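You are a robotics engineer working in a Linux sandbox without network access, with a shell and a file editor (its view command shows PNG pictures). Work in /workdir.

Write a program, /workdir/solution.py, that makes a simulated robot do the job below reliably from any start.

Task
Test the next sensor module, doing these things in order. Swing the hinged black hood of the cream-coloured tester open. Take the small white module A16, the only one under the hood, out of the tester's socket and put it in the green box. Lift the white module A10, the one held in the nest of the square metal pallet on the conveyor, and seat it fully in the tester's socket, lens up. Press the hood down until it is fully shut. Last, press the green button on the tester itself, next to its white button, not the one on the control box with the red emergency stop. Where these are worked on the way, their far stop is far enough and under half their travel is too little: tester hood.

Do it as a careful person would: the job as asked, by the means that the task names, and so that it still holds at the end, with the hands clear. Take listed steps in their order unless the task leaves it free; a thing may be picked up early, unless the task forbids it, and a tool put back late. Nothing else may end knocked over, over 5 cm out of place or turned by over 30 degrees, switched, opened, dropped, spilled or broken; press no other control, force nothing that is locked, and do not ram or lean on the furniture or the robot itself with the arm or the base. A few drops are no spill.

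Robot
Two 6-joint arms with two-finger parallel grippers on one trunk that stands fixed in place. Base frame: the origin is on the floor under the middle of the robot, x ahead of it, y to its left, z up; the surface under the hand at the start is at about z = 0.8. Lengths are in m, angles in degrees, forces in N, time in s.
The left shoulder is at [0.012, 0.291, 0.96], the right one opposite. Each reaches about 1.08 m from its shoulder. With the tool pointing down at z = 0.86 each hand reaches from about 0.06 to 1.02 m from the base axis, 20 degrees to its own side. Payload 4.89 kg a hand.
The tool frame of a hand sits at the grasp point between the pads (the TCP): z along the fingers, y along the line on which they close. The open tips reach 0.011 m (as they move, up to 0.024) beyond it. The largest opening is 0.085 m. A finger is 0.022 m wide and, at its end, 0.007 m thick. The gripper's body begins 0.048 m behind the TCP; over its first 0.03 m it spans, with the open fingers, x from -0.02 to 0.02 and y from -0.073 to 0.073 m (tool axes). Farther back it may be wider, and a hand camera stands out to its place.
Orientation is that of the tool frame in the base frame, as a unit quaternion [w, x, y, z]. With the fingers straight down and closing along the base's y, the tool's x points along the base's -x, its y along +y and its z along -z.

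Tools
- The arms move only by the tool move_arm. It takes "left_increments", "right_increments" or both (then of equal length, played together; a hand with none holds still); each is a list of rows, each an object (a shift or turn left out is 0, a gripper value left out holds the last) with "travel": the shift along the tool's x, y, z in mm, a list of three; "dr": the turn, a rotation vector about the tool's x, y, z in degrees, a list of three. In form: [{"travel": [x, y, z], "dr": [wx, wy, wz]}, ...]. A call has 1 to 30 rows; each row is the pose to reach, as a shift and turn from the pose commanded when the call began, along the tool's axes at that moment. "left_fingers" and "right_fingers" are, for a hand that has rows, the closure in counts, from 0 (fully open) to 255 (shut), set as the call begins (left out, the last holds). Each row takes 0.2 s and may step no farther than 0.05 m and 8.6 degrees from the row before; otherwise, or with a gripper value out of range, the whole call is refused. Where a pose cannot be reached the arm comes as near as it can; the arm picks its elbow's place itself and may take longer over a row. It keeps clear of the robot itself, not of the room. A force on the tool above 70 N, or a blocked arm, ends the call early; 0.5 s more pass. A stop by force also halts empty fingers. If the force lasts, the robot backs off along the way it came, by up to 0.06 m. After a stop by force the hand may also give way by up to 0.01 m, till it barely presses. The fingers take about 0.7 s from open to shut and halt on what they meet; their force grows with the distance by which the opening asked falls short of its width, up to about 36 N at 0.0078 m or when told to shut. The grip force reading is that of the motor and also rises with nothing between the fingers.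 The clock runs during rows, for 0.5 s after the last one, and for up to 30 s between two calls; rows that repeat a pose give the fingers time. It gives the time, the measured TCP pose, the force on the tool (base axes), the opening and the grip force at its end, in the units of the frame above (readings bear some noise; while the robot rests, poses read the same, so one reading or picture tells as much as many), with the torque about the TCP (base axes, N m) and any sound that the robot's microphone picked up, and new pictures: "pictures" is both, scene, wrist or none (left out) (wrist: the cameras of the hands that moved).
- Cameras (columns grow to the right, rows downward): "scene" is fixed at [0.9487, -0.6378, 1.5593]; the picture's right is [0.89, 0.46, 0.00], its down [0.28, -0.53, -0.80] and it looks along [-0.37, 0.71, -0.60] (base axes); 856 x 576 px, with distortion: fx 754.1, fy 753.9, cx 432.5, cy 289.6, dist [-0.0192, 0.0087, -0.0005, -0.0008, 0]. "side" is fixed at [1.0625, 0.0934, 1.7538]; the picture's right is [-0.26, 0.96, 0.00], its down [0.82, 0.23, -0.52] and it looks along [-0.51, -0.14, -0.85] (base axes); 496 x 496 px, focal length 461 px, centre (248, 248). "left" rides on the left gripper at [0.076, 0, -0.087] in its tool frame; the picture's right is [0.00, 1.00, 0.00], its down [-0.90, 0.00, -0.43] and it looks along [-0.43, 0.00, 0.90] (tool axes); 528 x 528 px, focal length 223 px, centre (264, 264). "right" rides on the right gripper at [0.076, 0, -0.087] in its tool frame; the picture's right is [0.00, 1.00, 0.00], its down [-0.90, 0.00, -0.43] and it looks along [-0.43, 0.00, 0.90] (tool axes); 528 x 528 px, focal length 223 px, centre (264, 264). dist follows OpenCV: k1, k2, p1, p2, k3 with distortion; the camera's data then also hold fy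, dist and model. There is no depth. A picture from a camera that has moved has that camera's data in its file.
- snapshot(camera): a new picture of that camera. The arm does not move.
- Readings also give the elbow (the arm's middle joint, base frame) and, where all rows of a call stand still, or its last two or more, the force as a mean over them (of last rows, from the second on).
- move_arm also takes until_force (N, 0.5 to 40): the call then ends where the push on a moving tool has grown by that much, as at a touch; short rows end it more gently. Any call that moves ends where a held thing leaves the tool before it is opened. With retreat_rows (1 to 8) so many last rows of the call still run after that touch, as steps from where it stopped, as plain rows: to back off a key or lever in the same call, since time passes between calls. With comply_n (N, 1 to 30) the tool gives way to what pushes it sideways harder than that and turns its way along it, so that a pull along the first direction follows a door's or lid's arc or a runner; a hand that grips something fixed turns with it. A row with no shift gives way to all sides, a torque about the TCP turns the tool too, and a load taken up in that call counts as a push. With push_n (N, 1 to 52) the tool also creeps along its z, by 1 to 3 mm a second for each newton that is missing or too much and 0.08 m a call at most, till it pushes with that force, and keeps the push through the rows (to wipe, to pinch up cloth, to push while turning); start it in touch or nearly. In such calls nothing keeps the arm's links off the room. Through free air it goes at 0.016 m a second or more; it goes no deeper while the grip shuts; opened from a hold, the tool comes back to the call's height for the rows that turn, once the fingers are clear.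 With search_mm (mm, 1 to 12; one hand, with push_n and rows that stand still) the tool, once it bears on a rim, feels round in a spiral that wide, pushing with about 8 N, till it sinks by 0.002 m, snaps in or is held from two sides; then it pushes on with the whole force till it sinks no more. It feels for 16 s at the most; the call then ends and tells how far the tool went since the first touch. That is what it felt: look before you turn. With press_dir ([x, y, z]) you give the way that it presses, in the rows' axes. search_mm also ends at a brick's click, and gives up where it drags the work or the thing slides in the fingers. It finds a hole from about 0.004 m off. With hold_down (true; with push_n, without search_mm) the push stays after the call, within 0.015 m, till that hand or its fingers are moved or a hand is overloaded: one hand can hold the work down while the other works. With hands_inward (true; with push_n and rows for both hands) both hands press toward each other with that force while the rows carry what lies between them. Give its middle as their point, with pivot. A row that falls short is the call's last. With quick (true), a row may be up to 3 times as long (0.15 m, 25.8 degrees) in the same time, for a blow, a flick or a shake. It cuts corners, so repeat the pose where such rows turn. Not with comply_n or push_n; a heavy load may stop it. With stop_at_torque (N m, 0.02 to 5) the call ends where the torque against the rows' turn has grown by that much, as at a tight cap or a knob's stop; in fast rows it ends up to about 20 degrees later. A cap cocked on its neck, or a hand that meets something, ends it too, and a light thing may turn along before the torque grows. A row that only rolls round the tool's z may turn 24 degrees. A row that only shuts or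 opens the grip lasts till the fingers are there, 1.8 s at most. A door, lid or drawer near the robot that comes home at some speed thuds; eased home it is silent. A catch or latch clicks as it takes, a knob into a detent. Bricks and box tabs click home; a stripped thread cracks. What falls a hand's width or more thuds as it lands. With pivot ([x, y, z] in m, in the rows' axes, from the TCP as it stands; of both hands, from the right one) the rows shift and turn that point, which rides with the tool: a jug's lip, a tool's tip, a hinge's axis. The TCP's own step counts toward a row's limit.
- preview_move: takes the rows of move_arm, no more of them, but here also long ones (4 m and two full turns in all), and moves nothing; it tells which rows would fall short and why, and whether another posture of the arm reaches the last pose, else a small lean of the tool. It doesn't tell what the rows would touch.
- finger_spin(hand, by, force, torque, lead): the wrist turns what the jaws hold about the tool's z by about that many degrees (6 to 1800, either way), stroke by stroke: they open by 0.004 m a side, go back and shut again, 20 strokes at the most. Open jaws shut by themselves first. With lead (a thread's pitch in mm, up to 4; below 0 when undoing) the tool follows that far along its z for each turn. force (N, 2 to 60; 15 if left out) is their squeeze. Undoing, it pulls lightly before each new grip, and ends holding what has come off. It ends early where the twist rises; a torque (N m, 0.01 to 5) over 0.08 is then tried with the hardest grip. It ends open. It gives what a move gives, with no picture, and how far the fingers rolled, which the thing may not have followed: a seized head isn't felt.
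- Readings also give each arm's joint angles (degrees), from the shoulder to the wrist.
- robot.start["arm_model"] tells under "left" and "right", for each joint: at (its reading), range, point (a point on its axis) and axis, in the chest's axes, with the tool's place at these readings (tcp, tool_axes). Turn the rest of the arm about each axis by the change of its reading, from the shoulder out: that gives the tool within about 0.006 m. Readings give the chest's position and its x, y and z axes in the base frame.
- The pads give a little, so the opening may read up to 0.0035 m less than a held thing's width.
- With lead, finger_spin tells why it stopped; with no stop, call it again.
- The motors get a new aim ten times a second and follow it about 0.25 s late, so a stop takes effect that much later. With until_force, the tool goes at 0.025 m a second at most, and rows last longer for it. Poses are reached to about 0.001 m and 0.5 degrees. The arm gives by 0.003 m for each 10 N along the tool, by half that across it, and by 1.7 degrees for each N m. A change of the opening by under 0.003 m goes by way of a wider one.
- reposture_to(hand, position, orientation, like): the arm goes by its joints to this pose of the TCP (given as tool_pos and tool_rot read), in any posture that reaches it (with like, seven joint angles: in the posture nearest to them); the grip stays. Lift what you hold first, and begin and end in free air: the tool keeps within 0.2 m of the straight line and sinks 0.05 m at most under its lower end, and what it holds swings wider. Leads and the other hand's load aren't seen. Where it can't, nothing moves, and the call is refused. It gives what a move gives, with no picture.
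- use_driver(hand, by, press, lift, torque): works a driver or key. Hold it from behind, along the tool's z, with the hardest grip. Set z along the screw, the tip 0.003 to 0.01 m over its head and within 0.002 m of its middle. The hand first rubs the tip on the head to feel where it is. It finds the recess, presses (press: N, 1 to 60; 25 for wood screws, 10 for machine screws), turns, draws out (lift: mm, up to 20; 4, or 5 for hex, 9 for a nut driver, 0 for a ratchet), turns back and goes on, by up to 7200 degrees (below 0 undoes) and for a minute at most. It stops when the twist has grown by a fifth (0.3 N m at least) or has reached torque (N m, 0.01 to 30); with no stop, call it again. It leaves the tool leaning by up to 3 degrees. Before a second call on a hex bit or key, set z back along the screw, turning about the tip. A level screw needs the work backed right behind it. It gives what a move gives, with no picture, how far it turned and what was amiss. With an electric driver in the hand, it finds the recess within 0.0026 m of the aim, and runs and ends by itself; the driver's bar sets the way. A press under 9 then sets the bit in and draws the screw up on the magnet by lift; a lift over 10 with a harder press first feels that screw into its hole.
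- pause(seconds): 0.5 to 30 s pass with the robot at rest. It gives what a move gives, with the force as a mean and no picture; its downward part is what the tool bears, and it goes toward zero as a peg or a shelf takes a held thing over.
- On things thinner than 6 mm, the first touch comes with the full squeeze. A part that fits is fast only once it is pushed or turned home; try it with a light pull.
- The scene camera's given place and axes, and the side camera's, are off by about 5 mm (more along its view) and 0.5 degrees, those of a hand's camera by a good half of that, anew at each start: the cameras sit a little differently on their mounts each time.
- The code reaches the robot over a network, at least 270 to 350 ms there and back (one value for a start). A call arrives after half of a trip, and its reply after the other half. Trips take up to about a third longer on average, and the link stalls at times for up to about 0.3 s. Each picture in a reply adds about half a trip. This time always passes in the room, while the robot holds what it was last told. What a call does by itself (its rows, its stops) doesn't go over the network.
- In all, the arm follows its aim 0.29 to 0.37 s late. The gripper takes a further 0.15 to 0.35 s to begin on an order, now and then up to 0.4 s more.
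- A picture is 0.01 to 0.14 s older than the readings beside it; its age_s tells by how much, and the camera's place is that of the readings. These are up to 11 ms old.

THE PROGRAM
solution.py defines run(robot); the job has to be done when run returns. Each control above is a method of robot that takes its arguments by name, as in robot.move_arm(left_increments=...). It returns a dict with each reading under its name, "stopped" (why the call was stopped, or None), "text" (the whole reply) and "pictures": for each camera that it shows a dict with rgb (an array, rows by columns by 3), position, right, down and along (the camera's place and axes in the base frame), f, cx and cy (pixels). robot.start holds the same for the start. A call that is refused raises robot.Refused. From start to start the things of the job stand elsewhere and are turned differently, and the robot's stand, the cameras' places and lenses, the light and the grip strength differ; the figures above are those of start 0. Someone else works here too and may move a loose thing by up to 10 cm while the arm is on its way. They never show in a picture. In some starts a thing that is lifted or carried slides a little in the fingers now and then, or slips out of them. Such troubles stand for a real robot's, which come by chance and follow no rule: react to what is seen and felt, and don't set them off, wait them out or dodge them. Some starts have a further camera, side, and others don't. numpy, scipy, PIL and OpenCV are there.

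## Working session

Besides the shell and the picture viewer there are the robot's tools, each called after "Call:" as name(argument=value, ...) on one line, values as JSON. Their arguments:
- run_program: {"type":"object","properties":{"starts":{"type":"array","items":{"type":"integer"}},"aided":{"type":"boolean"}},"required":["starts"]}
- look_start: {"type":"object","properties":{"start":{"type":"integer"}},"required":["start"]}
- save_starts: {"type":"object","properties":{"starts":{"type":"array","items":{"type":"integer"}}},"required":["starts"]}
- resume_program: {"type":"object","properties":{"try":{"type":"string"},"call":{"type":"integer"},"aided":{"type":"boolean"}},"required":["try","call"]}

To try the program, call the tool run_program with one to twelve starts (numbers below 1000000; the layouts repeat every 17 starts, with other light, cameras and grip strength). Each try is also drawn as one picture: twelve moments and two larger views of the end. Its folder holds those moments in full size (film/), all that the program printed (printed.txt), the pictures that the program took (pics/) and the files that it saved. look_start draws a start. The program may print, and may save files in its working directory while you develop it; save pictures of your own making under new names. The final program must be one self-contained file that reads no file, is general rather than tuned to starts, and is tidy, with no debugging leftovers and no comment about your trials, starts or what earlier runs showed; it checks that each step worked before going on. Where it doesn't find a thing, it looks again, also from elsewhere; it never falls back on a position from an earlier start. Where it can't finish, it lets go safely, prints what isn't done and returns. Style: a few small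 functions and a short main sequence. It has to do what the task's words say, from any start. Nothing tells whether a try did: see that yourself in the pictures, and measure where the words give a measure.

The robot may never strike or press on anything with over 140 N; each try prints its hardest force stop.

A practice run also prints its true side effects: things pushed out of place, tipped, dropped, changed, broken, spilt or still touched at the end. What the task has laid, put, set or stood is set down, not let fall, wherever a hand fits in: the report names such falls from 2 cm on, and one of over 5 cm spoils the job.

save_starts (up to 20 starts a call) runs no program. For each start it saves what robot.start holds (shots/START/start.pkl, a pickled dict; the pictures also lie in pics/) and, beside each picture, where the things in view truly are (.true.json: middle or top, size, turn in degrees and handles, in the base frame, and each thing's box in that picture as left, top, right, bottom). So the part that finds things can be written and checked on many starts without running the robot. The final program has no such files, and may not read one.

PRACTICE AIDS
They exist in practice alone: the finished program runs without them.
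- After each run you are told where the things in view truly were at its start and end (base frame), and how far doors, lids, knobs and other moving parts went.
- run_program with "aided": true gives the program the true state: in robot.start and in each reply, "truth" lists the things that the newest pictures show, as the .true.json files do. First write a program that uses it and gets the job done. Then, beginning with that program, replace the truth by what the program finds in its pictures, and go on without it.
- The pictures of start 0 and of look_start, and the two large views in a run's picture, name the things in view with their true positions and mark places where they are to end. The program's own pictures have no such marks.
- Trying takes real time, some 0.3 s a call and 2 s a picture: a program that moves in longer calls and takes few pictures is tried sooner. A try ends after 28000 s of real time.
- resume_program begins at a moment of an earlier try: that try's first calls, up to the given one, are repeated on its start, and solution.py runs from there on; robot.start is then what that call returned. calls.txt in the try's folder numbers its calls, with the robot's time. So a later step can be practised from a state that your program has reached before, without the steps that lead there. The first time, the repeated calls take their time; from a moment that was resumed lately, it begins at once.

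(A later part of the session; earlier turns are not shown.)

```bash
cd /workdir; ls; ls dev runs; cat dev/vis.py
```

```text
dev
pics
runs
shots
solution.py
start0
dev:
a.png
armmodel.py
ba.py
base.py
cal.py
common.py
dbg.py
e1.py
e2.py
e3.py
e4.py
m0.png
m12.png
m6.png
main1.py
mont.py
summ.py
t1.py
t2.py
t3.py
t4.py
t5.py
t6.py
tv.py
tv2.py
tv3.py
vis.py

runs:
002_start1
003_start0
004_start0
005_start0
006_start0
006_start2
006_start5
import itertools
from collections import namedtuple

import cv2
import numpy as np
from scipy.spatial.transform import Rotation, Slerp

MM = 0.001
X, Y, Z = np.eye(3)


def turn(axis, degrees):
    return Rotation.from_rotvec(np.radians(degrees) * axis)


class Pose(namedtuple("Pose", "pos rot score", defaults=[1.0])):
    """Place and orientation of a thing, with how well the pictures bear it out."""

    def at(self, *mm):
        return self.pos + self.rot.apply(np.array(mm, float) * MM)

    def local(self, points):
        return self.rot.inv().apply(points - self.pos)

    @property
    def yaw(self):
        x, y, _ = self.rot.apply(Y)
        return np.degrees(np.arctan2(-x, y))


# ---------------------------------------------------------------- what the things look like
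Solid = namedtuple("Solid", "low high top side round")


def block(x0, x1, y0, y1, z0, z1, top, side=None):
    return Solid(np.array([x0, y0, z0]) * MM, np.array([x1, y1, z1]) * MM, top, side or top, False)


def stud(x, y, radius, z0, z1, top, side=None):
    return block(x - radius, x + radius, y - radius, y + radius, z0, z1, top, side)._replace(round=True)


BENCH, CREAM, BLACK, STEEL = (130, 130, 112), (190, 186, 178), (36, 38, 38), (125, 122, 110)
BRASS, GREEN, WHITE, OLIVE = (165, 145, 75), (35, 110, 55), (165, 160, 160), (120, 116, 90)
MODULE = [
    block(-11, 11, -17, 17, 0, 1.6, (40, 80, 45)),
    block(-11.2, -10, -12, 13, 0, 1.7, (120, 100, 50)),
    block(-10.2, 10.2, -16.5, 16.5, 1.6, 10.8, WHITE),
    block(-8.5, -0.5, 6, 15.5, 10, 10.9, (35, 75, 45)),
    block(-8, -1, 6.3, 8.3, 10, 11, (130, 120, 55)),
    block(-6.5, -2, 9.5, 14, 10, 11.3, BLACK),
    block(3.7, 6.5, 6.5, 14.5, 10, 10.9, (110, 108, 108)),
    block(-0.5, 7, -16, -12.7, 10, 12.5, (40, 70, 130), (30, 40, 70)),
    stud(0, -3.7, 8, 10, 13.5, (90, 86, 80), WHITE),
    stud(0, -3.7, 6.7, 13, 16, (62, 58, 52)),
    stud(0, -3.7, 5, 16, 27, (45, 45, 48), (62, 58, 52)),
]
PANEL = [
    block(-176, 52, -80, 80, -45, -44, BENCH),
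    block(-156, 52, -68.5, 68.5, -44, -4, CREAM, (150, 146, 138)),
    block(-107, -80, -62, 5.5, -4, -2, (32, 26, 22)),
    block(-99, -87.5, -55, -2, -3, -1.9, (130, 105, 60)),
    stud(-130, -50, 11, -4, 0, STEEL),
    stud(-130, -50, 8, 0, 3, (40, 135, 70)),
    stud(-130, -17, 11, -4, 0, STEEL),
    stud(-130, -17, 8, 0, 3, CREAM),
    stud(-122, 37, 11, -4, 4, BLACK),
    block(-134, -110, 34, 40, 4, 14, BLACK),
]
SHUT_TESTER = PANEL + [
    block(-33, 33, -43, 43, -4, 39, (48, 50, 52), BLACK),
    block(-62.5, -55.5, -28, 28, 24.5, 31.5, STEEL),
    block(-59, -33, -29.5, -22.5, 24.5, 31.5, STEEL),
    block(-59, -33, 22.5, 29.5, 24.5, 31.5, STEEL),
]
SOCKET = [
    block(-30, 28, -38, 38, -5, -4, CREAM),
    block(-21.3, 21.3, -29.3, 29.3, -4, 0, BLACK),
    block(-16, -12.3, -12.5, 12.5, 0, 3, BRASS),
    block(12.3, 16, -12.5, 12.5, 0, 3, BRASS),
    block(-9.5, 9.5, -22, -18.5, 0, 3, BRASS),
    block(-9.5, 9.5, 18.5, 22, 0, 3, BRASS),
]
NEST = MODULE + [block(-16, 18, -27, 27, -1, 0, (95, 92, 70))]
PALLET = MODULE + [
    block(-40, 75, -90, 100, -60, -59, BLACK),
    block(-45, 75, -65, 75, -30, -16, OLIVE),
    block(-24, 20, -60, 77, -16, 0, (100, 96, 72)),
    block(-24, -19, -60, 77, 0, 9, (160, 156, 125), (70, 68, 50)),
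    block(12, 20, -39, 42, 0, 9, (160, 156, 125), (70, 68, 50)),
    block(-24, 12, -60, -39, 0, 9, (160, 156, 125), (70, 68, 50)),
    block(-24, 12, 42, 77, 0, 9, (160, 156, 125), (70, 68, 50)),
    block(-95, -46, -68, 100, 5, 20, (215, 208, 200), OLIVE),
    block(-90, -55, -110, -76, -25, 0, BLACK),
    stud(52, 16, 8, -16, 14, (55, 52, 45)),
]
BOX = [
    block(-62, 62, -78, 78, -1, 0, BENCH),
    block(-42, 42, -57.5, 57.5, 0, 2, GREEN),
    block(-42, -40, -57.5, 57.5, 0, 34, GREEN),
    block(40, 42, -57.5, 57.5, 0, 34, GREEN),
    block(-42, 42, -57.5, -55.5, 0, 34, GREEN),
    block(-42, 42, 55.5, 57.5, 0, 34, GREEN),
]


# ---------------------------------------------------------------- seeing
def tones(rgb):
    """Lightness and two hues; exposure and colour cast only add a constant to them."""
    mix = np.array([[1 / 3, 1.3, 0.5], [1 / 3, -1.3, 0.5], [1 / 3, 0, -1]], np.float32)
    return np.log(np.asarray(rgb, np.float32) + 25) @ mix


class View:
    """A picture with its camera's geometry; rows from `last_row` on are left out."""

    def __init__(self, picture, shift=0.0, last_row=None):
        self.rgb = np.ascontiguousarray(picture["rgb"])
        self.tones = tones(self.rgb)
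        self.eye = np.array(picture["position"], float) + shift
        self.axes = np.array([picture[k] for k in ("right", "down", "along")], float)
        self.focal = np.array([picture["f"], picture.get("fy", picture["f"])], np.float32)
        self.centre = np.array([picture["cx"], picture["cy"]], np.float32) - 0.5
        self.dist = np.array(picture.get("dist", np.zeros(5)), np.float32)
        self.last_row = last_row or len(self.rgb) - 1

    def pixels(self, points, shifts=np.zeros((1, 3))):
        """Columns and rows of the points, one line for each shift of them all."""
        base, moved = ((points - self.eye) @ self.axes.T).astype(np.float32), (shifts @ self.axes.T).astype(np.float32)
        depth = np.maximum(base[:, 2] + moved[:, 2:], 0.01)
        x, y = (base[:, 0] + moved[:, :1]) / depth, (base[:, 1] + moved[:, 1:2]) / depth
        if self.dist.any():
            k1, k2, p1, p2, k3 = self.dist
            r = np.minimum(x * x + y * y, 2)
            gain = 1 + r * (k1 + r * (k2 + r * k3)) + 2 * p1 * y + 2 * p2 * x
            x, y = x * gain + p2 * r, y * gain + p1 * r
        return x * self.focal[0] + self.centre[0], y * self.focal[1] + self.centre[1]

    def blurred(self, point, size):
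        """The tones, with detail finer than `size` at that point smoothed away."""
        pixels = size * self.focal[0] / np.linalg.norm(point - self.eye)
        return cv2.GaussianBlur(self.tones, (0, 0), max(0.6, 0.5 * float(pixels)))


def surface(shape, pose, eye, spacing):
    """Points of a shape that an eye sees, about `spacing` apart, with their tones."""
    eye = pose.local(eye)
    low, high = np.min([s.low for s in shape], 0), np.max([s.high for s in shape], 0)
    sight, radius = (low + high) / 2 - eye, np.linalg.norm(high - low) * 0.6
    across = np.linalg.svd(sight[None])[2][1:]
    ticks = np.arange(-radius, radius, spacing)
    rays = sight + np.stack(np.meshgrid(ticks, ticks), -1).reshape(-1, 2) @ turn(Z, 20).as_matrix()[:2, :2] @ across + 1e-9
    depth, colour = np.full(len(rays), np.inf), np.zeros_like(rays)
    for solid in shape:
        ends = (np.array([solid.low, solid.high]) - eye)[:, None] / rays
        near, far = ends.min(0), ends.max(0)
        if solid.round:
            off, a = (eye - (solid.low + solid.high) / 2)[:2], (rays[:, :2] ** 2).sum(1)
            b = rays[:, :2] @ off / a
            half = np.sqrt(np.maximum(b * b - (off @ off - ((solid.high - solid.low)[0] / 2) ** 2) / a, 0))
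            near[:, :2], far[:, :2] = (-b - half)[:, None], (-b + half)[:, None]
        hit = (near.max(1) < far.min(1)) & (near.max(1) < depth)
        depth[hit] = near[hit].max(1)
        colour[hit] = np.where((near[hit].argmax(1) == 2)[:, None], solid.top, solid.side)
    seen = np.isfinite(depth) & (colour[:, 0] >= 0)
    return pose.rot.apply(eye + rays[seen] * depth[seen, None]) + pose.pos, tones(colour[seen])


def likeness(view, image, points, expected, shifts):
    """Correlation of the picture with the expected tones, for each shift of the points."""
    scores = []
    for some in np.array_split(shifts, 1 + len(shifts) * len(points) // 200000):
        u, v = view.pixels(points, some)
        inside = ((u > 0) & (u < image.shape[1] - 1) & (v > 0) & (v < view.last_row)).astype(np.float32)
        found = cv2.remap(image, u, v, cv2.INTER_LINEAR) * inside[..., None]
        count = inside.sum(1) + 1e-3
        sum_f, sum_e = (inside[:, None] @ found)[:, 0], inside @ expected
        flat = found.reshape(len(some), -1)
        both = flat @ expected.ravel() - (sum_f * sum_e).sum(1) / count
        var_f = np.einsum("ij,ij->i", flat, flat) - (sum_f ** 2).sum(1) / count
        var_e = inside @ (expected ** 2).sum(1) - (sum_e ** 2).sum(1) / count
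        spread = np.sqrt((np.abs(var_f) + 0.004 * count) * (np.abs(var_e) + 1e-3))
        scores.append(both / spread * np.minimum(1, count / (0.75 * len(points))))
    return np.concatenate(scores)


def grid(reach, step):
    return np.array(list(itertools.product(*[np.arange(-(r // step), r // step + 1) * step for r in reach])))


def refine(view, shape, pose, detail, free=(X, Y), axis=Z):
    """Climb to the nearest best match, shifting along `free` and turning about `axis`."""
    image = view.blurred(pose.pos, detail)
    moves = np.array(list(itertools.product((0, -1, 1), repeat=len(free)))) @ np.array(free)
    for step in detail * np.array([2, 1, 0.5, 0.25, 0.1]):
        points, expected = surface(shape, pose, view.eye, detail)
        arms = points - pose.pos
        angle = np.degrees(step / np.sqrt((arms ** 2).sum(1).mean()))
        for _ in range(6):
            turns = [turn(axis, a) for a in (0, -angle, angle)]
            scores = np.array([likeness(view, image, pose.pos + t.apply(arms), expected, moves * step) for t in turns])
            i, j = np.unravel_index(scores.argmax(), scores.shape)
            pose, arms = Pose(pose.pos + moves[j] * step, turns[i] * pose.rot, scores[i, j]), turns[i].apply(arms)
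            if i == j == 0:
                break
    return pose


def search(view, shape, centre, reach, rotations, step, detail):
    """Best match of a shape that rests within `reach` (x, y) of a point."""
    image, shifts, found = view.blurred(centre, 1.5 * step), grid((*reach, 0), step), []
    for rot in rotations:
        points, expected = surface(shape, Pose(centre, rot), view.eye, 1.3 * step)
        scores = likeness(view, image, points, expected, shifts)
        for _ in range(3):
            best = scores.argmax()
            found.append(Pose(centre + shifts[best], rot, scores[best]))
            scores[np.linalg.norm(shifts - shifts[best], axis=1) < 4 * step] = -1
    found.sort(key=lambda pose: -pose.score)
    return max((refine(view, shape, pose, detail) for pose in found[:4]), key=lambda pose: pose.score)


def yaws(first, last, step):
    return [turn(Z, a) for a in np.arange(first, last + 1, step)]


def camera_offset(picture, tool, opening):
    """Where a hand's camera really sits (tool axes), from the grey edges of the open pads."""
    view, half = View(picture), opening / MM / 2
    bright, dark = [], []
    for side in (-1, 1):
        for z in np.linspace(-24, 4, 12):
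            bright.append((11, side * (half + 1.9), z))
            dark.append((11, side * (half + 0.5), z))
        for z in np.linspace(-24, -5, 12):
            bright.append((11, side * (half + 5.7), z))
            dark.append((11, side * (half + 7.1), z))
        for y in side * np.linspace(half + 2.4, half + 5.2, 6):
            bright += [(11, y, -25.7), (11, y, 5.8)]
            dark += [(11, y, -27.3), (11, y, 8.2)]
    at_tip = np.array(bright)[:, 2] > 5
    light = cv2.GaussianBlur(view.tones[..., 0], (0, 0), 0.7)
    offset = np.zeros(3)
    for reach, step in (((9, 9, 14), 1), ((1, 1, 1.5), 0.125)):
        offsets = offset + grid(reach, step) * MM
        a, b = (cv2.remap(light, *view.pixels(np.array([tool.at(*p) for p in edge]), -tool.rot.apply(offsets)), cv2.INTER_LINEAR)
                for edge in (bright, dark))
        scores = np.tanh(np.where(at_tip, np.abs(a - b), a - b) / 0.4).mean(1)
        offset = offsets[scores.argmax()]
    return offset, scores.max()
```

```bash
cd /workdir; cat dev/main1.py; cat dev/dbg.py; cat dev/common.py dev/mont.py
```

```text
# ---------------------------------------------------------------- moving
FULL_OPEN = 0.0852


def above(point, yaw=0.0, lean=0.0, spin=0.0):
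    """Tool pose at a point, fingers down, leaning by `lean` towards the heading `yaw`."""
    return Pose(np.array(point, float), turn(Z, yaw) * turn(Y, lean) * turn(Z, spin) * turn(Y, 180))


class Hand:
    def __init__(self, robot, side):
        self.robot, self.side, self.reply = robot, side, robot.start
        self.offset, sc = camera_offset(robot.start["pictures"][side], self.tool, self.opening)
        print(side, "camera", (self.offset / MM).round(1), sc)
        self.aim = self.tool

    def reading(self, name):
        return self.reply[f"{self.side}_{name}"]

    @property
    def tool(self):
        w, x, y, z = self.reading("tool_rot")
        return Pose(np.array(self.reading("tool_pos"), float), Rotation.from_quat([x, y, z, w]))

    @property
    def opening(self):
        return self.reading("opening")

    def move(self, *way, step=0.03, width=None, touch=None):
        """Go through the poses; True if the last one was reached without a stop."""
        poses, last = [], self.aim
        for pose in way:
            swing = np.degrees((last.rot.inv() * pose.rot).magnitude())
            count = int(max(1, np.ceil(np.linalg.norm(pose.pos - last.pos) / step), np.ceil(swing / 7)))
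            blend = Slerp([0, 1], Rotation.concatenate([last.rot, pose.rot]))
            poses += [Pose(last.pos + (pose.pos - last.pos) * t, blend(t)) for t in np.arange(1, count + 1) / count]
            last = pose
        poses += [last] * 2
        options = {} if touch is None else {"until_force": touch}
        if width is not None:
            options[f"{self.side}_fingers"] = int(round(255 * (1 - width / FULL_OPEN)))
        while poses:
            part, poses = poses[:30], poses[30:]
            rows = [{"travel": (self.aim.local(p.pos) / MM).tolist(),
                     "dr": np.degrees((self.aim.rot.inv() * p.rot).as_rotvec()).tolist()} for p in part]
            self.reply = self.robot.move_arm(**{f"{self.side}_increments": rows}, **options)
            self.aim = self.tool if self.reply["stopped"] else part[-1]
            debug_move(self, part[-1])
            if self.reply["stopped"]:
                return False
        return True

    def fingers(self, width):
        self.move(self.aim, self.aim, width=width)

    def look(self, past_fingers=False):
        reply = self.robot.snapshot(camera=self.side)
        view = View(reply["pictures"][self.side], self.tool.rot.apply(self.offset))
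        if not past_fingers:
            view.last_row = view.pixels(self.tool.at(11, 0, 22)[None])[1].item()
        debug_look(self, reply, view)
        return view


def handle(tester, angle, back=17):
    bar = tester.at(*(np.array([39, 0, 0]) + turn(Y, angle).apply([-98, 0, 28])))
    tool = above(bar, tester.yaw, -15, 90)
    return Pose(tool.at(0, 0, -back), tool.rot)


def over(thing, x, y, z):
    return above(thing.at(x, y, z), thing.yaw)


def run(robot):
    left, right = Hand(robot, "left"), Hand(robot, "right")
    scene = View(robot.start["pictures"]["scene"])
    tester = search(scene, SHUT_TESTER, np.array([0.62, -0.05, 0.844]), (0.24, 0.4), yaws(-24, 24, 12), 0.008, 0.003)
    show("tester", tester)
    x, y, z = tester.local(left.tool.pos) / MM
    left.move(over(tester, -280, y, z), over(tester, -280, 520, 240))
    right.move(over(tester, -50, 0, 140))
    tester = search(right.look(), SHUT_TESTER, tester.pos, (0.04, 0.04), [tester.rot], 0.004, 0.0015)
    show("tester", tester)
    right.move(handle(tester, 0, 55), width=0.019)
    right.move(handle(tester, 0), step=0.005, touch=8)
    right.fingers(0)
    right.move(*[handle(tester, a) for a in np.linspace(0, 103, 22)[1:]])
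    right.fingers(0.018)
    right.move(handle(tester, 103, 60), over(tester, 0, 0, 140), over(tester, 0, 0, 70))
    right.fingers(0.046)
    socket = search(right.look(), SOCKET + MODULE, tester.pos, (0.012, 0.012), [tester.rot], 0.002, 0.0007)
    show("socket", socket)
    right.move(over(socket, 0, 0, 45))
    right.move(over(socket, 0, 0, 28.2), step=0.004, touch=5)
    right.fingers(0)
    right.look(True)
    if not 0.031 < right.opening < 0.036:
        print("BAD GRIP"); return
    right.move(over(socket, 0, 0, 100), step=0.012)
    right.look(True)
    box = search(View(robot.snapshot(camera="scene")["pictures"]["scene"]), BOX, np.array([0.35, 0, 0.8]), (0.25, 0.35), yaws(-90, 60, 30), 0.01, 0.003)
    show("box", box)
    yaw = (box.yaw + 90) % 180 - 90
    right.move(above(box.pos + 0.14 * Z + turn(Z, yaw).apply([0.03, 0, 0]), yaw))
    box = search(right.look(), BOX, box.pos, (0.13, 0.13), yaws(-90, 60, 30), 0.008, 0.002)
    show("box", box)
    yaw = (box.yaw - yaw + 90) % 180 - 90 + yaw
    if right.opening > 0.02:
        right.move(above(box.pos + 0.1 * Z, yaw), above(box.pos + 0.05 * Z, yaw))
        right.look(True)
        right.move(above(box.pos + 0.02 * Z, yaw), step=0.004, touch=4)
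        right.fingers(0.044)
        right.move(above(box.pos + 0.13 * Z, yaw))
    right.look()
    debug_scene(robot)
    right.move(over(tester, -120, -280, 200))
    nest = search(scene, PALLET, tester.at(260, 420, 105), (0.13, 0.2), [tester.rot], 0.005, 0.002)
    show("pallet", nest)
    left.move(over(tester, 130, 520, 215), over(nest, 0, 0, 85), width=0.046)
    nest = search(left.look(), NEST, nest.pos, (0.03, 0.03), yaws(-10, 10, 10), 0.002, 0.0006)
    show("nest", nest)
    left.move(over(nest, 0, 0, 50))
    left.look(True)
    left.move(over(nest, 0, 0, 27), step=0.004, touch=5)
    left.fingers(0)
    left.look(True)
    if not 0.031 < left.opening < 0.036:
        print("BAD GRIP"); return
    for way in ([over(nest, 0, 0, 80)], [over(tester, 130, 520, 200), over(tester, 0, 520, 180)], [over(tester, -260, 520, 100)], [over(tester, -260, 50, 100)], [over(tester, -130, 0, 100), over(tester, 10, 0, 80)]):
        ok = left.move(*way)
        view = left.look(True)
        if not ok:
            left.fingers(FULL_OPEN); left.look(); debug_scene(robot); print("LOST"); return
    view.last_row = view.pixels(left.tool.at(11, 0, 33)[None])[1].item()
    socket = search(view, SOCKET, tester.pos, (0.012, 0.012), [tester.rot], 0.002, 0.0007)
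    show("socket", socket)
    left.move(over(socket, 0, 0, 40))
    left.look(True)
    left.move(over(socket, 0, 0, 20), step=0.002, touch=6)
    left.look(True)
    left.fingers(0.044)
    left.move(over(socket, 0, 0, 70))
    left.look()
    left.move(over(tester, -130, 0, 130), over(tester, -280, 50, 200), over(tester, -280, 400, 240))
    right.move(over(tester, 0, 0, 150), handle(tester, 104, 55), width=0.019)
    right.move(handle(tester, 104), step=0.005, touch=8)
    right.fingers(0)
    right.move(*[handle(tester, a) for a in np.linspace(104, 8, 20)[1:]], *[handle(tester, a) for a in np.linspace(8, -1, 6)[1:]])
    right.fingers(0.018)
    right.move(handle(tester, 0, 60), over(tester, -22, 0, 90))
    right.move(over(tester, -22, 0, 72), width=0)
    right.move(over(tester, -22, 0, 55), step=0.002, touch=15)
    right.move(over(tester, -22, 0, 90), over(tester, -60, 0, 100))
    tester = search(right.look(), SHUT_TESTER, tester.pos, (0.01, 0.01), [tester.rot], 0.004, 0.0015)
    show("tester", tester)
    right.move(over(tester, -130, -50, 80), over(tester, -130, -50, 38))
    right.move(over(tester, -130, -50, 18), step=0.002, touch=12)
    right.move(over(tester, -130, -50, 90), over(tester, -60, 0, 130))
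    right.look()


import pickle as _pk
_LOG = []
def show(name, p):
    print("  FIT", name, p.pos.round(4), "yaw %.1f" % p.yaw, "score %.2f" % p.score)
def debug_move(h, aim):
    r = h.reply
    print("t=%.1f" % r["clock"], h.side[0], aim.pos.round(4), "err", ((h.tool.pos - aim.pos) / MM).round(1), np.degrees((h.tool.rot * aim.rot.inv()).as_rotvec()).round(1),
          "F", h.reading("ft_force"), "w", h.opening, r.get("heard", ""), (r["stopped"] or "")[:110].replace("the force on the tool changed by as much as was asked", "TOUCH").split(";")[0])
def _mods(reply):
    return [t for t in reply.get("truth", []) if t["name"] == "sensor module" and not (abs(t["centre"][2] - 0.819) < 0.0015 and t["tilt"] == 0 and abs(t["yaw"] + 88.5) < 2)]
def debug_look(h, reply, view):
    _LOG.append(dict(side=h.side, pic=reply["pictures"][h.side], offset=h.offset, tool=(h.tool.pos, h.tool.rot.as_quat()), w=h.opening, truth=reply.get("truth"), clock=h.reply["clock"]))
    ok, buf = cv2.imencode(".png", reply["pictures"][h.side]["rgb"])
    e = dict(_LOG[-1]); e["pic"] = {**e["pic"], "rgb": buf.tobytes()}
    with open("look%02d.pkl" % (len(_LOG) - 1), "wb") as f: _pk.dump(e, f)
    near = [t for t in _mods(reply) if np.linalg.norm(t["centre"] - h.tool.pos) < 0.25]
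    print("  LOOK", len(_LOG) - 1, [((h.tool.local(np.array(t["centre"])) / MM).round(1).tolist(), t["centre"], t["yaw"], t["tilt"]) for t in near])
def debug_scene(robot):
    r = robot.snapshot(camera="scene"); print("  SCENE", [(t["centre"], t["yaw"], t["tilt"]) for t in _mods(r)], [(t["centre"], t["yaw"]) for t in r.get("truth", []) if t["name"] == "green pass box"])
import pickle, json, glob, numpy as np, cv2
def load(i): return pickle.load(open(f'/workdir/shots/{i}/start.pkl','rb'))
def truth(i):
    th={}; mods=[]
    for f in glob.glob(f'/workdir/shots/{i}/pics/*.true.json'):
        for t in json.load(open(f))['things']:
            if t['name']=='sensor module':
                if t['centre'] not in [m['centre'] for m in mods]: mods.append(t)
            else: th[t['name']]=t
    th['mods']=mods
    return th
def loadpic(path):
    p=json.load(open(path.replace('.png','.json')))
    for k in ('position','right','down','along'): p[k]=np.array(p[k],float)
    p['rgb']=cv2.imread(path)[:,:,::-1].copy()
    return p
def K(p): return np.array([[p['f'],0,p['cx']],[0,p.get('fy',p['f']),p['cy']],[0,0,1.]])
def Rm(p): return np.array([p['right'],p['down'],p['along']],float)
def proj(p,X):
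    X=np.asarray(X,float); c=(X-p['position'])@Rm(p).T
    x=c[...,0]/c[...,2]; y=c[...,1]/c[...,2]
    if 'dist' in p:
        k1,k2,p1,p2,k3=p['dist']; r=x*x+y*y; g=1+k1*r+k2*r*r+k3*r**3
        x,y=x*g+2*p1*x*y+p2*(r+2*x*x), y*g+p1*(r+2*y*y)+2*p2*x*y
    return np.stack([p['f']*x+p['cx'],p.get('fy',p['f'])*y+p['cy']],-1)
def ray(p,uv):
    n=cv2.undistortPoints(np.array([[uv]],float),K(p),np.array(p.get('dist',[0]*5),float))[0,0]
    d=np.array([n[0],n[1],1])@Rm(p); return d/np.linalg.norm(d)
def onz(p,uv,z):
    d=ray(p,uv); return p['position']+d*(z-p['position'][2])/d[2]
def tri(obs):
    A=np.zeros((3,3)); b=np.zeros(3)
    for o,d in obs:
        M=np.eye(3)-np.outer(d,d); A+=M; b+=M@o
    X=np.linalg.solve(A,b)
    return X,[float(np.linalg.norm(np.cross(X-o,d))) for o,d in obs]
def ortho(p,c,z,half,res,yaw=0):
    hx,hy=(half,half) if np.isscalar(half) else half
    u=np.arange(-hy,hy+res/2,res); v=np.arange(-hx,hx+res/2,res)
    V,U=np.meshgrid(v,u,indexing='ij'); cs,sn=np.cos(yaw),np.sin(yaw)
    X=np.stack([c[0]+V*cs-U*sn,c[1]+V*sn+U*cs,np.full_like(U,z)],-1)
    m=proj(p,X).astype(np.float32)
    return cv2.remap(p['rgb'],m[...,0],m[...,1],cv2.INTER_CUBIC)
def save(name,rgb): cv2.imwrite('/workdir/dev/'+name,np.ascontiguousarray(rgb[:,:,::-1]))
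import sys, cv2, numpy as np
# usage: mont.py out cols scale file[:x0,y0,x1,y1] ...
out, cols, sc = sys.argv[1], int(sys.argv[2]), float(sys.argv[3])
ims=[]
for a in sys.argv[4:]:
    f,*c=a.split(':'); im=cv2.imread(f)
    if c:
        x0,y0,x1,y1=map(int,c[0].split(',')); im=im[y0:y1,x0:x1]
    ims.append(cv2.resize(im,None,fx=sc,fy=sc,interpolation=cv2.INTER_CUBIC if sc>1 else cv2.INTER_AREA))
H=max(i.shape[0] for i in ims); W=max(i.shape[1] for i in ims)
rows=-(-len(ims)//cols); M=np.zeros((rows*H,cols*W,3),np.uint8)
for k,i in enumerate(ims): M[k//cols*H:k//cols*H+i.shape[0],k%cols*W:k%cols*W+i.shape[1]]=i
cv2.imwrite('/workdir/dev/'+out,M)
```

```bash
cd /workdir; ls runs/006_start5 runs/006_start5/*/ | head -100; cat runs/006_start5/printed.txt
```

```text
runs/006_start5:
calls.txt
film
film.png
look00.pkl
look01.pkl
look02.pkl
look03.pkl
look04.pkl
look05.pkl
look06.pkl
look07.pkl
look08.pkl
look09.pkl
look10.pkl
look11.pkl
look12.pkl
look13.pkl
look14.pkl
look15.pkl
look16.pkl
look17.pkl
look18.pkl
look19.pkl
pics
printed.txt
solution.py

runs/006_start5/film/:
00_0s.png
01_15s.png
02_26s.png
03_39s.png
04_47s.png
05_61s.png
06_79s.png
07_96s.png
08_108s.png
09_123s.png
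10_142s.png
11_160s.png

runs/006_start5/pics/:
000_left.json
000_left.png
000_right.json
000_right.png
000_scene.json
000_scene.png
000_side.json
000_side.png
004_right.json
004_right.png
016_right.json
016_right.png
021_right.json
021_right.png
024_right.json
024_right.png
025_scene.json
025_scene.png
027_right.json
027_right.png
030_right.json
030_right.png
035_right.json
035_right.png
036_scene.json
036_scene.png
040_left.json
040_left.png
042_left.json
042_left.png
046_left.json
046_left.png
048_left.json
048_left.png
051_left.json
051_left.png
053_left.json
053_left.png
056_left.json
056_left.png
058_left.json
058_left.png
061_left.json
061_left.png
063_left.json
063_left.png
067_left.json
067_left.png
082_right.json
082_right.png
087_right.json
087_right.png
left camera [-0.6  0.9 -2.6] 0.8606788
right camera [ 2.5 -2.5 -0.5] 0.8399298
  FIT tester [ 0.6772 -0.0022  0.844 ] yaw 0.7 score 0.75
t=5.5 l [0.3906 0.5142 1.084 ] err [0.2 0.1 0.1] [-0.   0.  -0.3] F [0.0, 0.5, 0.6] w 0.0852  
t=8.9 r [ 0.6272 -0.0028  0.984 ] err [ 0.3  0.4 -0.6] [-0.1 -0.2 -0.3] F [0.2, -0.7, 0.8] w 0.0852  
  LOOK 0 []
  FIT tester [ 0.6717 -0.0061  0.844 ] yaw -0.2 score 0.88
t=15.1 r [ 0.5985 -0.0058  0.9251] err [-0.2 -0.1 -0.2] [0.  0.1 0.1] F [0.3, -0.3, 0.4] w 0.0188  
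t=18.1 r [ 0.6083 -0.0059  0.8884] err [-0.   0.2  0.1] [0.  0.1 0.1] F [-0.4, -0.6, -0.1] w 0.0188  
t=20.4 r [ 0.6083 -0.0059  0.8884] err [0.6 0.1 0.2] [-0.1 -0.   0.6] F [3.4, -0.5, 0.3] w 0.0082  
t=25.9 r [ 0.7556 -0.0063  0.9496] err [-1.1  0.5  0.5] [ 0.   0.5 -0.1] F [-1.7, 2.2, -0.5] w 0.0082  
t=28.1 r [ 0.7556 -0.0063  0.9496] err [-0.5  0.4  0.2] [ 0.1 -0.  -0.1] F [0.7, 0.3, -0.1] w 0.018  
t=33.0 r [ 0.6717 -0.0061  0.914 ] err [ 0.7  0.5 -0.6] [-0.2  0.  -0.1] F [-0.2, -0.5, -0.8] w 0.018  
t=35.4 r [ 0.6717 -0.0061  0.914 ] err [ 0.7  0.5 -0.5] [-0.2  0.  -0.1] F [0.1, 0.5, 0.6] w 0.046  
  LOOK 1 [([0.4, 0.8, 55.5], [0.672, -0.005, 0.858], -90.0, 0)]
  FIT socket [ 0.6721 -0.0055  0.844 ] yaw -0.0 score 0.87
t=38.6 r [ 0.6721 -0.0055  0.889 ] err [ 0.2 -0.  -0.2] [-0.2  0.  -0.2] F [0.2, -0.5, 0.4] w 0.046  
t=41.0 r [ 0.6721 -0.0055  0.8722] err [ 0.2 -0.1 -0.4] [-0.2  0.  -0.2] F [0.3, -0.2, 0.3] w 0.046  
t=43.1 r [ 0.6721 -0.0055  0.8722] err [ 0.2 -0.1 -0.3] [-0.2  0.  -0.2] F [-0.2, -0.8, 0.1] w 0.0338  
  LOOK 2 [([0.3, -0.3, 13.9], [0.672, -0.006, 0.858], -91.0, 0)]
t=46.1 r [ 0.6721 -0.0055  0.944 ] err [-0.  -0.  -0.3] [-0.2  0.  -0.2] F [0.6, 0.8, -0.6] w 0.0338  
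  LOOK 3 [([0.1, -0.4, 13.7], [0.672, -0.006, 0.93], -91.0, 0)]
  FIT box [ 0.332  -0.0318  0.8   ] yaw -43.4 score 0.70
t=50.9 r [ 0.3538 -0.0524  0.94  ] err [-0.   0.6 -0.3] [ 0.   0.1 -0. ] F [0.5, 0.3, -1.1] w 0.0338  
  LOOK 4 [([0.4, -0.7, 13.7], [0.353, -0.052, 0.926], -134.0, 0)]
  FIT box [ 0.3258 -0.0313  0.8   ] yaw -41.1 score 0.88
t=53.9 r [ 0.3258 -0.0313  0.85  ] err [-0.  -0.1  1. ] [ 0.1 -0.   0.1] F [-1.0, 0.1, -0.2] w 0.0338  
  LOOK 5 [([0.8, -0.2, 14.0], [0.325, -0.031, 0.837], -132.0, 0)]
t=56.6 r [ 0.3258 -0.0313  0.82  ] err [ 0.5  0.2 11.7] [ 0.1 -0.   0.1] F [0.6, -0.1, 0.6] w 0.0338  stopped in row 7 (right hand): TOUCH
t=58.8 r [ 0.3263 -0.0311  0.8317] err [-0.1 -0.1  0. ] [-0.1  0.  -0. ] F [-0.5, 0.5, 0.1] w 0.044  
t=60.9 r [ 0.3258 -0.0313  0.93  ] err [-0.5  0.4 -0.1] [0.  0.  0.1] F [0.3, -0.5, -0.5] w 0.044  
  LOOK 6 [([-0.7, 0.4, 111.9], [0.326, -0.031, 0.818], -131.0, 0)]
  SCENE [([0.326, -0.031, 0.818], -131.0, 0), ([0.889, 0.368, 0.963], -90.0, 0)] [([0.326, -0.032, 0.817], 139.0)]
t=65.7 r [ 0.5509 -0.2857  1.044 ] err [-1.6 -1.5  0.9] [-0.2 -0.1 -0.1] F [-0.9, -1.1, -1.1] w 0.044  
  FIT pallet [0.8934 0.3674 0.949 ] yaw 0.7 score 0.78
t=72.5 l [0.8934 0.3674 1.034 ] err [-0.8 -2.2  0.4] [-0.   0.  -0.1] F [-0.8, 0.8, -0.4] w 0.0465  
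  LOOK 7 [([3.6, 2.8, 71.4], [0.889, 0.368, 0.963], -90.0, 0)]
  FIT nest [0.8899 0.3683 0.949 ] yaw 0.4 score 0.63
t=75.5 l [0.8899 0.3683 0.999 ] err [-0.4 -2.   0.9] [ 0.  -0.1 -0.3] F [-1.0, 0.1, -0.7] w 0.0465  
  LOOK 8 [([0.6, 1.7, 36.9], [0.889, 0.368, 0.963], -90.0, 0)]
t=78.5 l [0.8899 0.3683 0.976 ] err [-0.3 -2.5  0. ] [ 0.  -0.1 -0.3] F [0.0, -1.2, -0.5] w 0.0465  
t=80.9 l [0.8899 0.3683 0.976 ] err [-0.4 -1.9 -0.1] [ 0.1 -0.1 -0.3] F [-0.2, 0.3, -0.5] w 0.0341  
  LOOK 9 [([0.5, -0.4, 12.9], [0.889, 0.366, 0.963], -90.0, 1)]
t=83.1 l [0.8899 0.3683 1.029 ] err [-0.1 -1.8  0.2] [ 0.1 -0.1 -0.3] F [0.7, 0.5, 0.2] w 0.0341  
  LOOK 10 [([0.8, -0.5, 13.2], [0.889, 0.366, 1.016], -90.0, 1)]
t=87.1 l [0.6732 0.5139 1.024 ] err [-0.1 -0.6  0.3] [-0.1 -0.1 -0.3] F [0.3, -0.3, -0.3] w 0.0341  
  LOOK 11 [([0.1, -0.3, 13.3], [0.673, 0.513, 1.011], -91.0, 1), ([56.5, -0.3, 205.2], [0.617, 0.513, 0.819], -93.0, 0), ([53.9, 53.7, 205.1], [0.62, 0.567, 0.819], -93.0, 0)]
t=90.9 l [0.4132 0.5147 0.944 ] err [-0.2 -0.5 -0.8] [-0.1 -0.1 -0.3] F [-0.2, -0.1, 0.1] w 0.0341  
  LOOK 12 [([0.0, -0.2, 13.2], [0.413, 0.514, 0.93], -91.0, 1), ([-203.8, 0.7, 124.6], [0.617, 0.513, 0.819], -93.0, 0), ([-206.3, 54.7, 124.5], [0.62, 0.567, 0.819], -93.0, 0)]
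t=95.9 l [0.4118 0.0447 0.944 ] err [-3.  -1.1  0.2] [-0.1 -0.1 -0.3] F [-0.8, 1.4, -0.3] w 0.0341  
  LOOK 13 [([82.5, -75.0, 126.2], [0.326, -0.031, 0.818], -131.0, 0), ([-0.2, 0.4, 13.2], [0.409, 0.044, 0.931], -91.0, 1)]
t=99.8 l [ 0.6817 -0.0061  0.924 ] err [-2.  -0.4 -0.7] [-0.1 -0.2 -0.3] F [-0.5, 0.4, -0.2] w 0.0341  
  LOOK 14 [([0.8, 0.5, 13.3], [0.679, -0.006, 0.91], -91.0, 1)]
  FIT socket [ 0.6723 -0.0047  0.844 ] yaw -0.2 score 0.91
t=102.4 l [ 0.6723 -0.0047  0.884 ] err [-2.  -0.7 -0.2] [-0.1 -0.2 -0.3] F [0.3, 0.4, 0.8] w 0.0341  
  LOOK 15 [([0.3, -0.6, 12.8], [0.67, -0.006, 0.871], -91.0, 1)]
t=105.6 l [ 0.6723 -0.0047  0.864 ] err [-1.7 -1.6 10.7] [-0.1 -0.1 -0.3] F [-0.5, -0.2, 1.5] w 0.0341  stopped in row 9 (left hand): TOUCH
  LOOK 16 [([0.6, 0.3, 12.7], [0.67, -0.006, 0.862], -91.0, 1)]
t=108.2 l [ 0.6706 -0.0063  0.8747] err [0.  0.  0.1] [0. 0. 0.] F [-1.1, 0.7, 0.4] w 0.0439  
t=109.9 l [ 0.6723 -0.0047  0.914 ] err [ 0.3  0.  -0.4] [-0.1 -0.1 -0.3] F [0.1, 0.4, -0.6] w 0.0439  
  LOOK 17 [([0.7, -1.2, 54.6], [0.672, -0.006, 0.859], -90.0, 11)]
t=116.5 l [0.3929 0.3948 1.084 ] err [-0.9 -0.8  0.9] [0.2 0.2 0.2] F [0.0, 0.0, -1.0] w 0.0434  
t=122.6 r [ 0.7473 -0.0063  0.9854] err [-0.9 -1.9  0.2] [-0.1  0.  -0.2] F [0.0, -0.5, 0.6] w 0.0188  
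t=125.6 r [ 0.7572 -0.0063  0.9487] err [-0.9 -1.5  0.1] [-0.1  0.  -0.3] F [-0.1, 0.2, 0.7] w 0.0188  
t=128.0 r [ 0.7572 -0.0063  0.9487] err [-0.6 -1.5  1.1] [-0.1 -0.1 -0.3] F [2.5, 0.4, 3.1] w 0.0079  
t=134.3 r [ 0.6078 -0.0059  0.8867] err [ 0.4 -1.6  3.4] [-0.8 -0.4  0.3] F [5.4, -1.8, 6.6] w 0.0079 click 
t=137.3 r [ 0.6078 -0.0059  0.8867] err [ 0.5 -1.6  3.4] [-0.9 -0.6  0.5] F [-0.3, -0.1, 0.5] w 0.0178  
t=141.7 r [ 0.6497 -0.006   0.934 ] err [-0.5 -1.7  0.1] [-0.3  0.  -0.2] F [-0.5, 0.3, -0.1] w 0.0178  
t=143.2 r [ 0.6497 -0.006   0.916 ] err [-0.5 -1.2  0.1] [-0.3  0.  -0.2] F [0.4, 0.9, -0.1] w 0.0  
t=146.4 r [ 0.6497 -0.006   0.899 ] err [-0.5 -0.9  7.5] [-0.2 -0.1 -0.2] F [-2.6, -1.3, 14.2] w 0.0  
t=148.6 r [ 0.6117 -0.0059  0.944 ] err [-1.1 -2.1  1. ] [-0.3  0.  -0.2] F [-0.4, 0.0, 0.3] w 0.0  
  LOOK 18 [([-61.4, 2.9, 86.0], [0.672, -0.006, 0.859], -90.0, 11)]
  FIT tester [ 0.6718 -0.0055  0.844 ] yaw -0.0 score 0.86
t=153.4 r [ 0.5418 -0.0555  0.882 ] err [-0.7 -2.  -0.3] [-0.2 -0.1 -0.2] F [0.9, 0.5, -0.5] w 0.0  
t=156.7 r [ 0.5418 -0.0555  0.862 ] err [-0.8 -1.1  6.5] [-0.2 -0.1 -0.2] F [-0.2, -0.4, 2.4] w 0.0 click stopped in row 13 (right hand): TOUCH
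t=159.5 r [ 0.6118 -0.0055  0.974 ] err [-0.  -0.6 -0.6] [-0.2 -0.1 -0.2] F [0.2, -0.5, 1.0] w 0.0  
  LOOK 19 [([-60.0, 0.8, 114.5], [0.672, -0.006, 0.859], -90.0, 11)]
```

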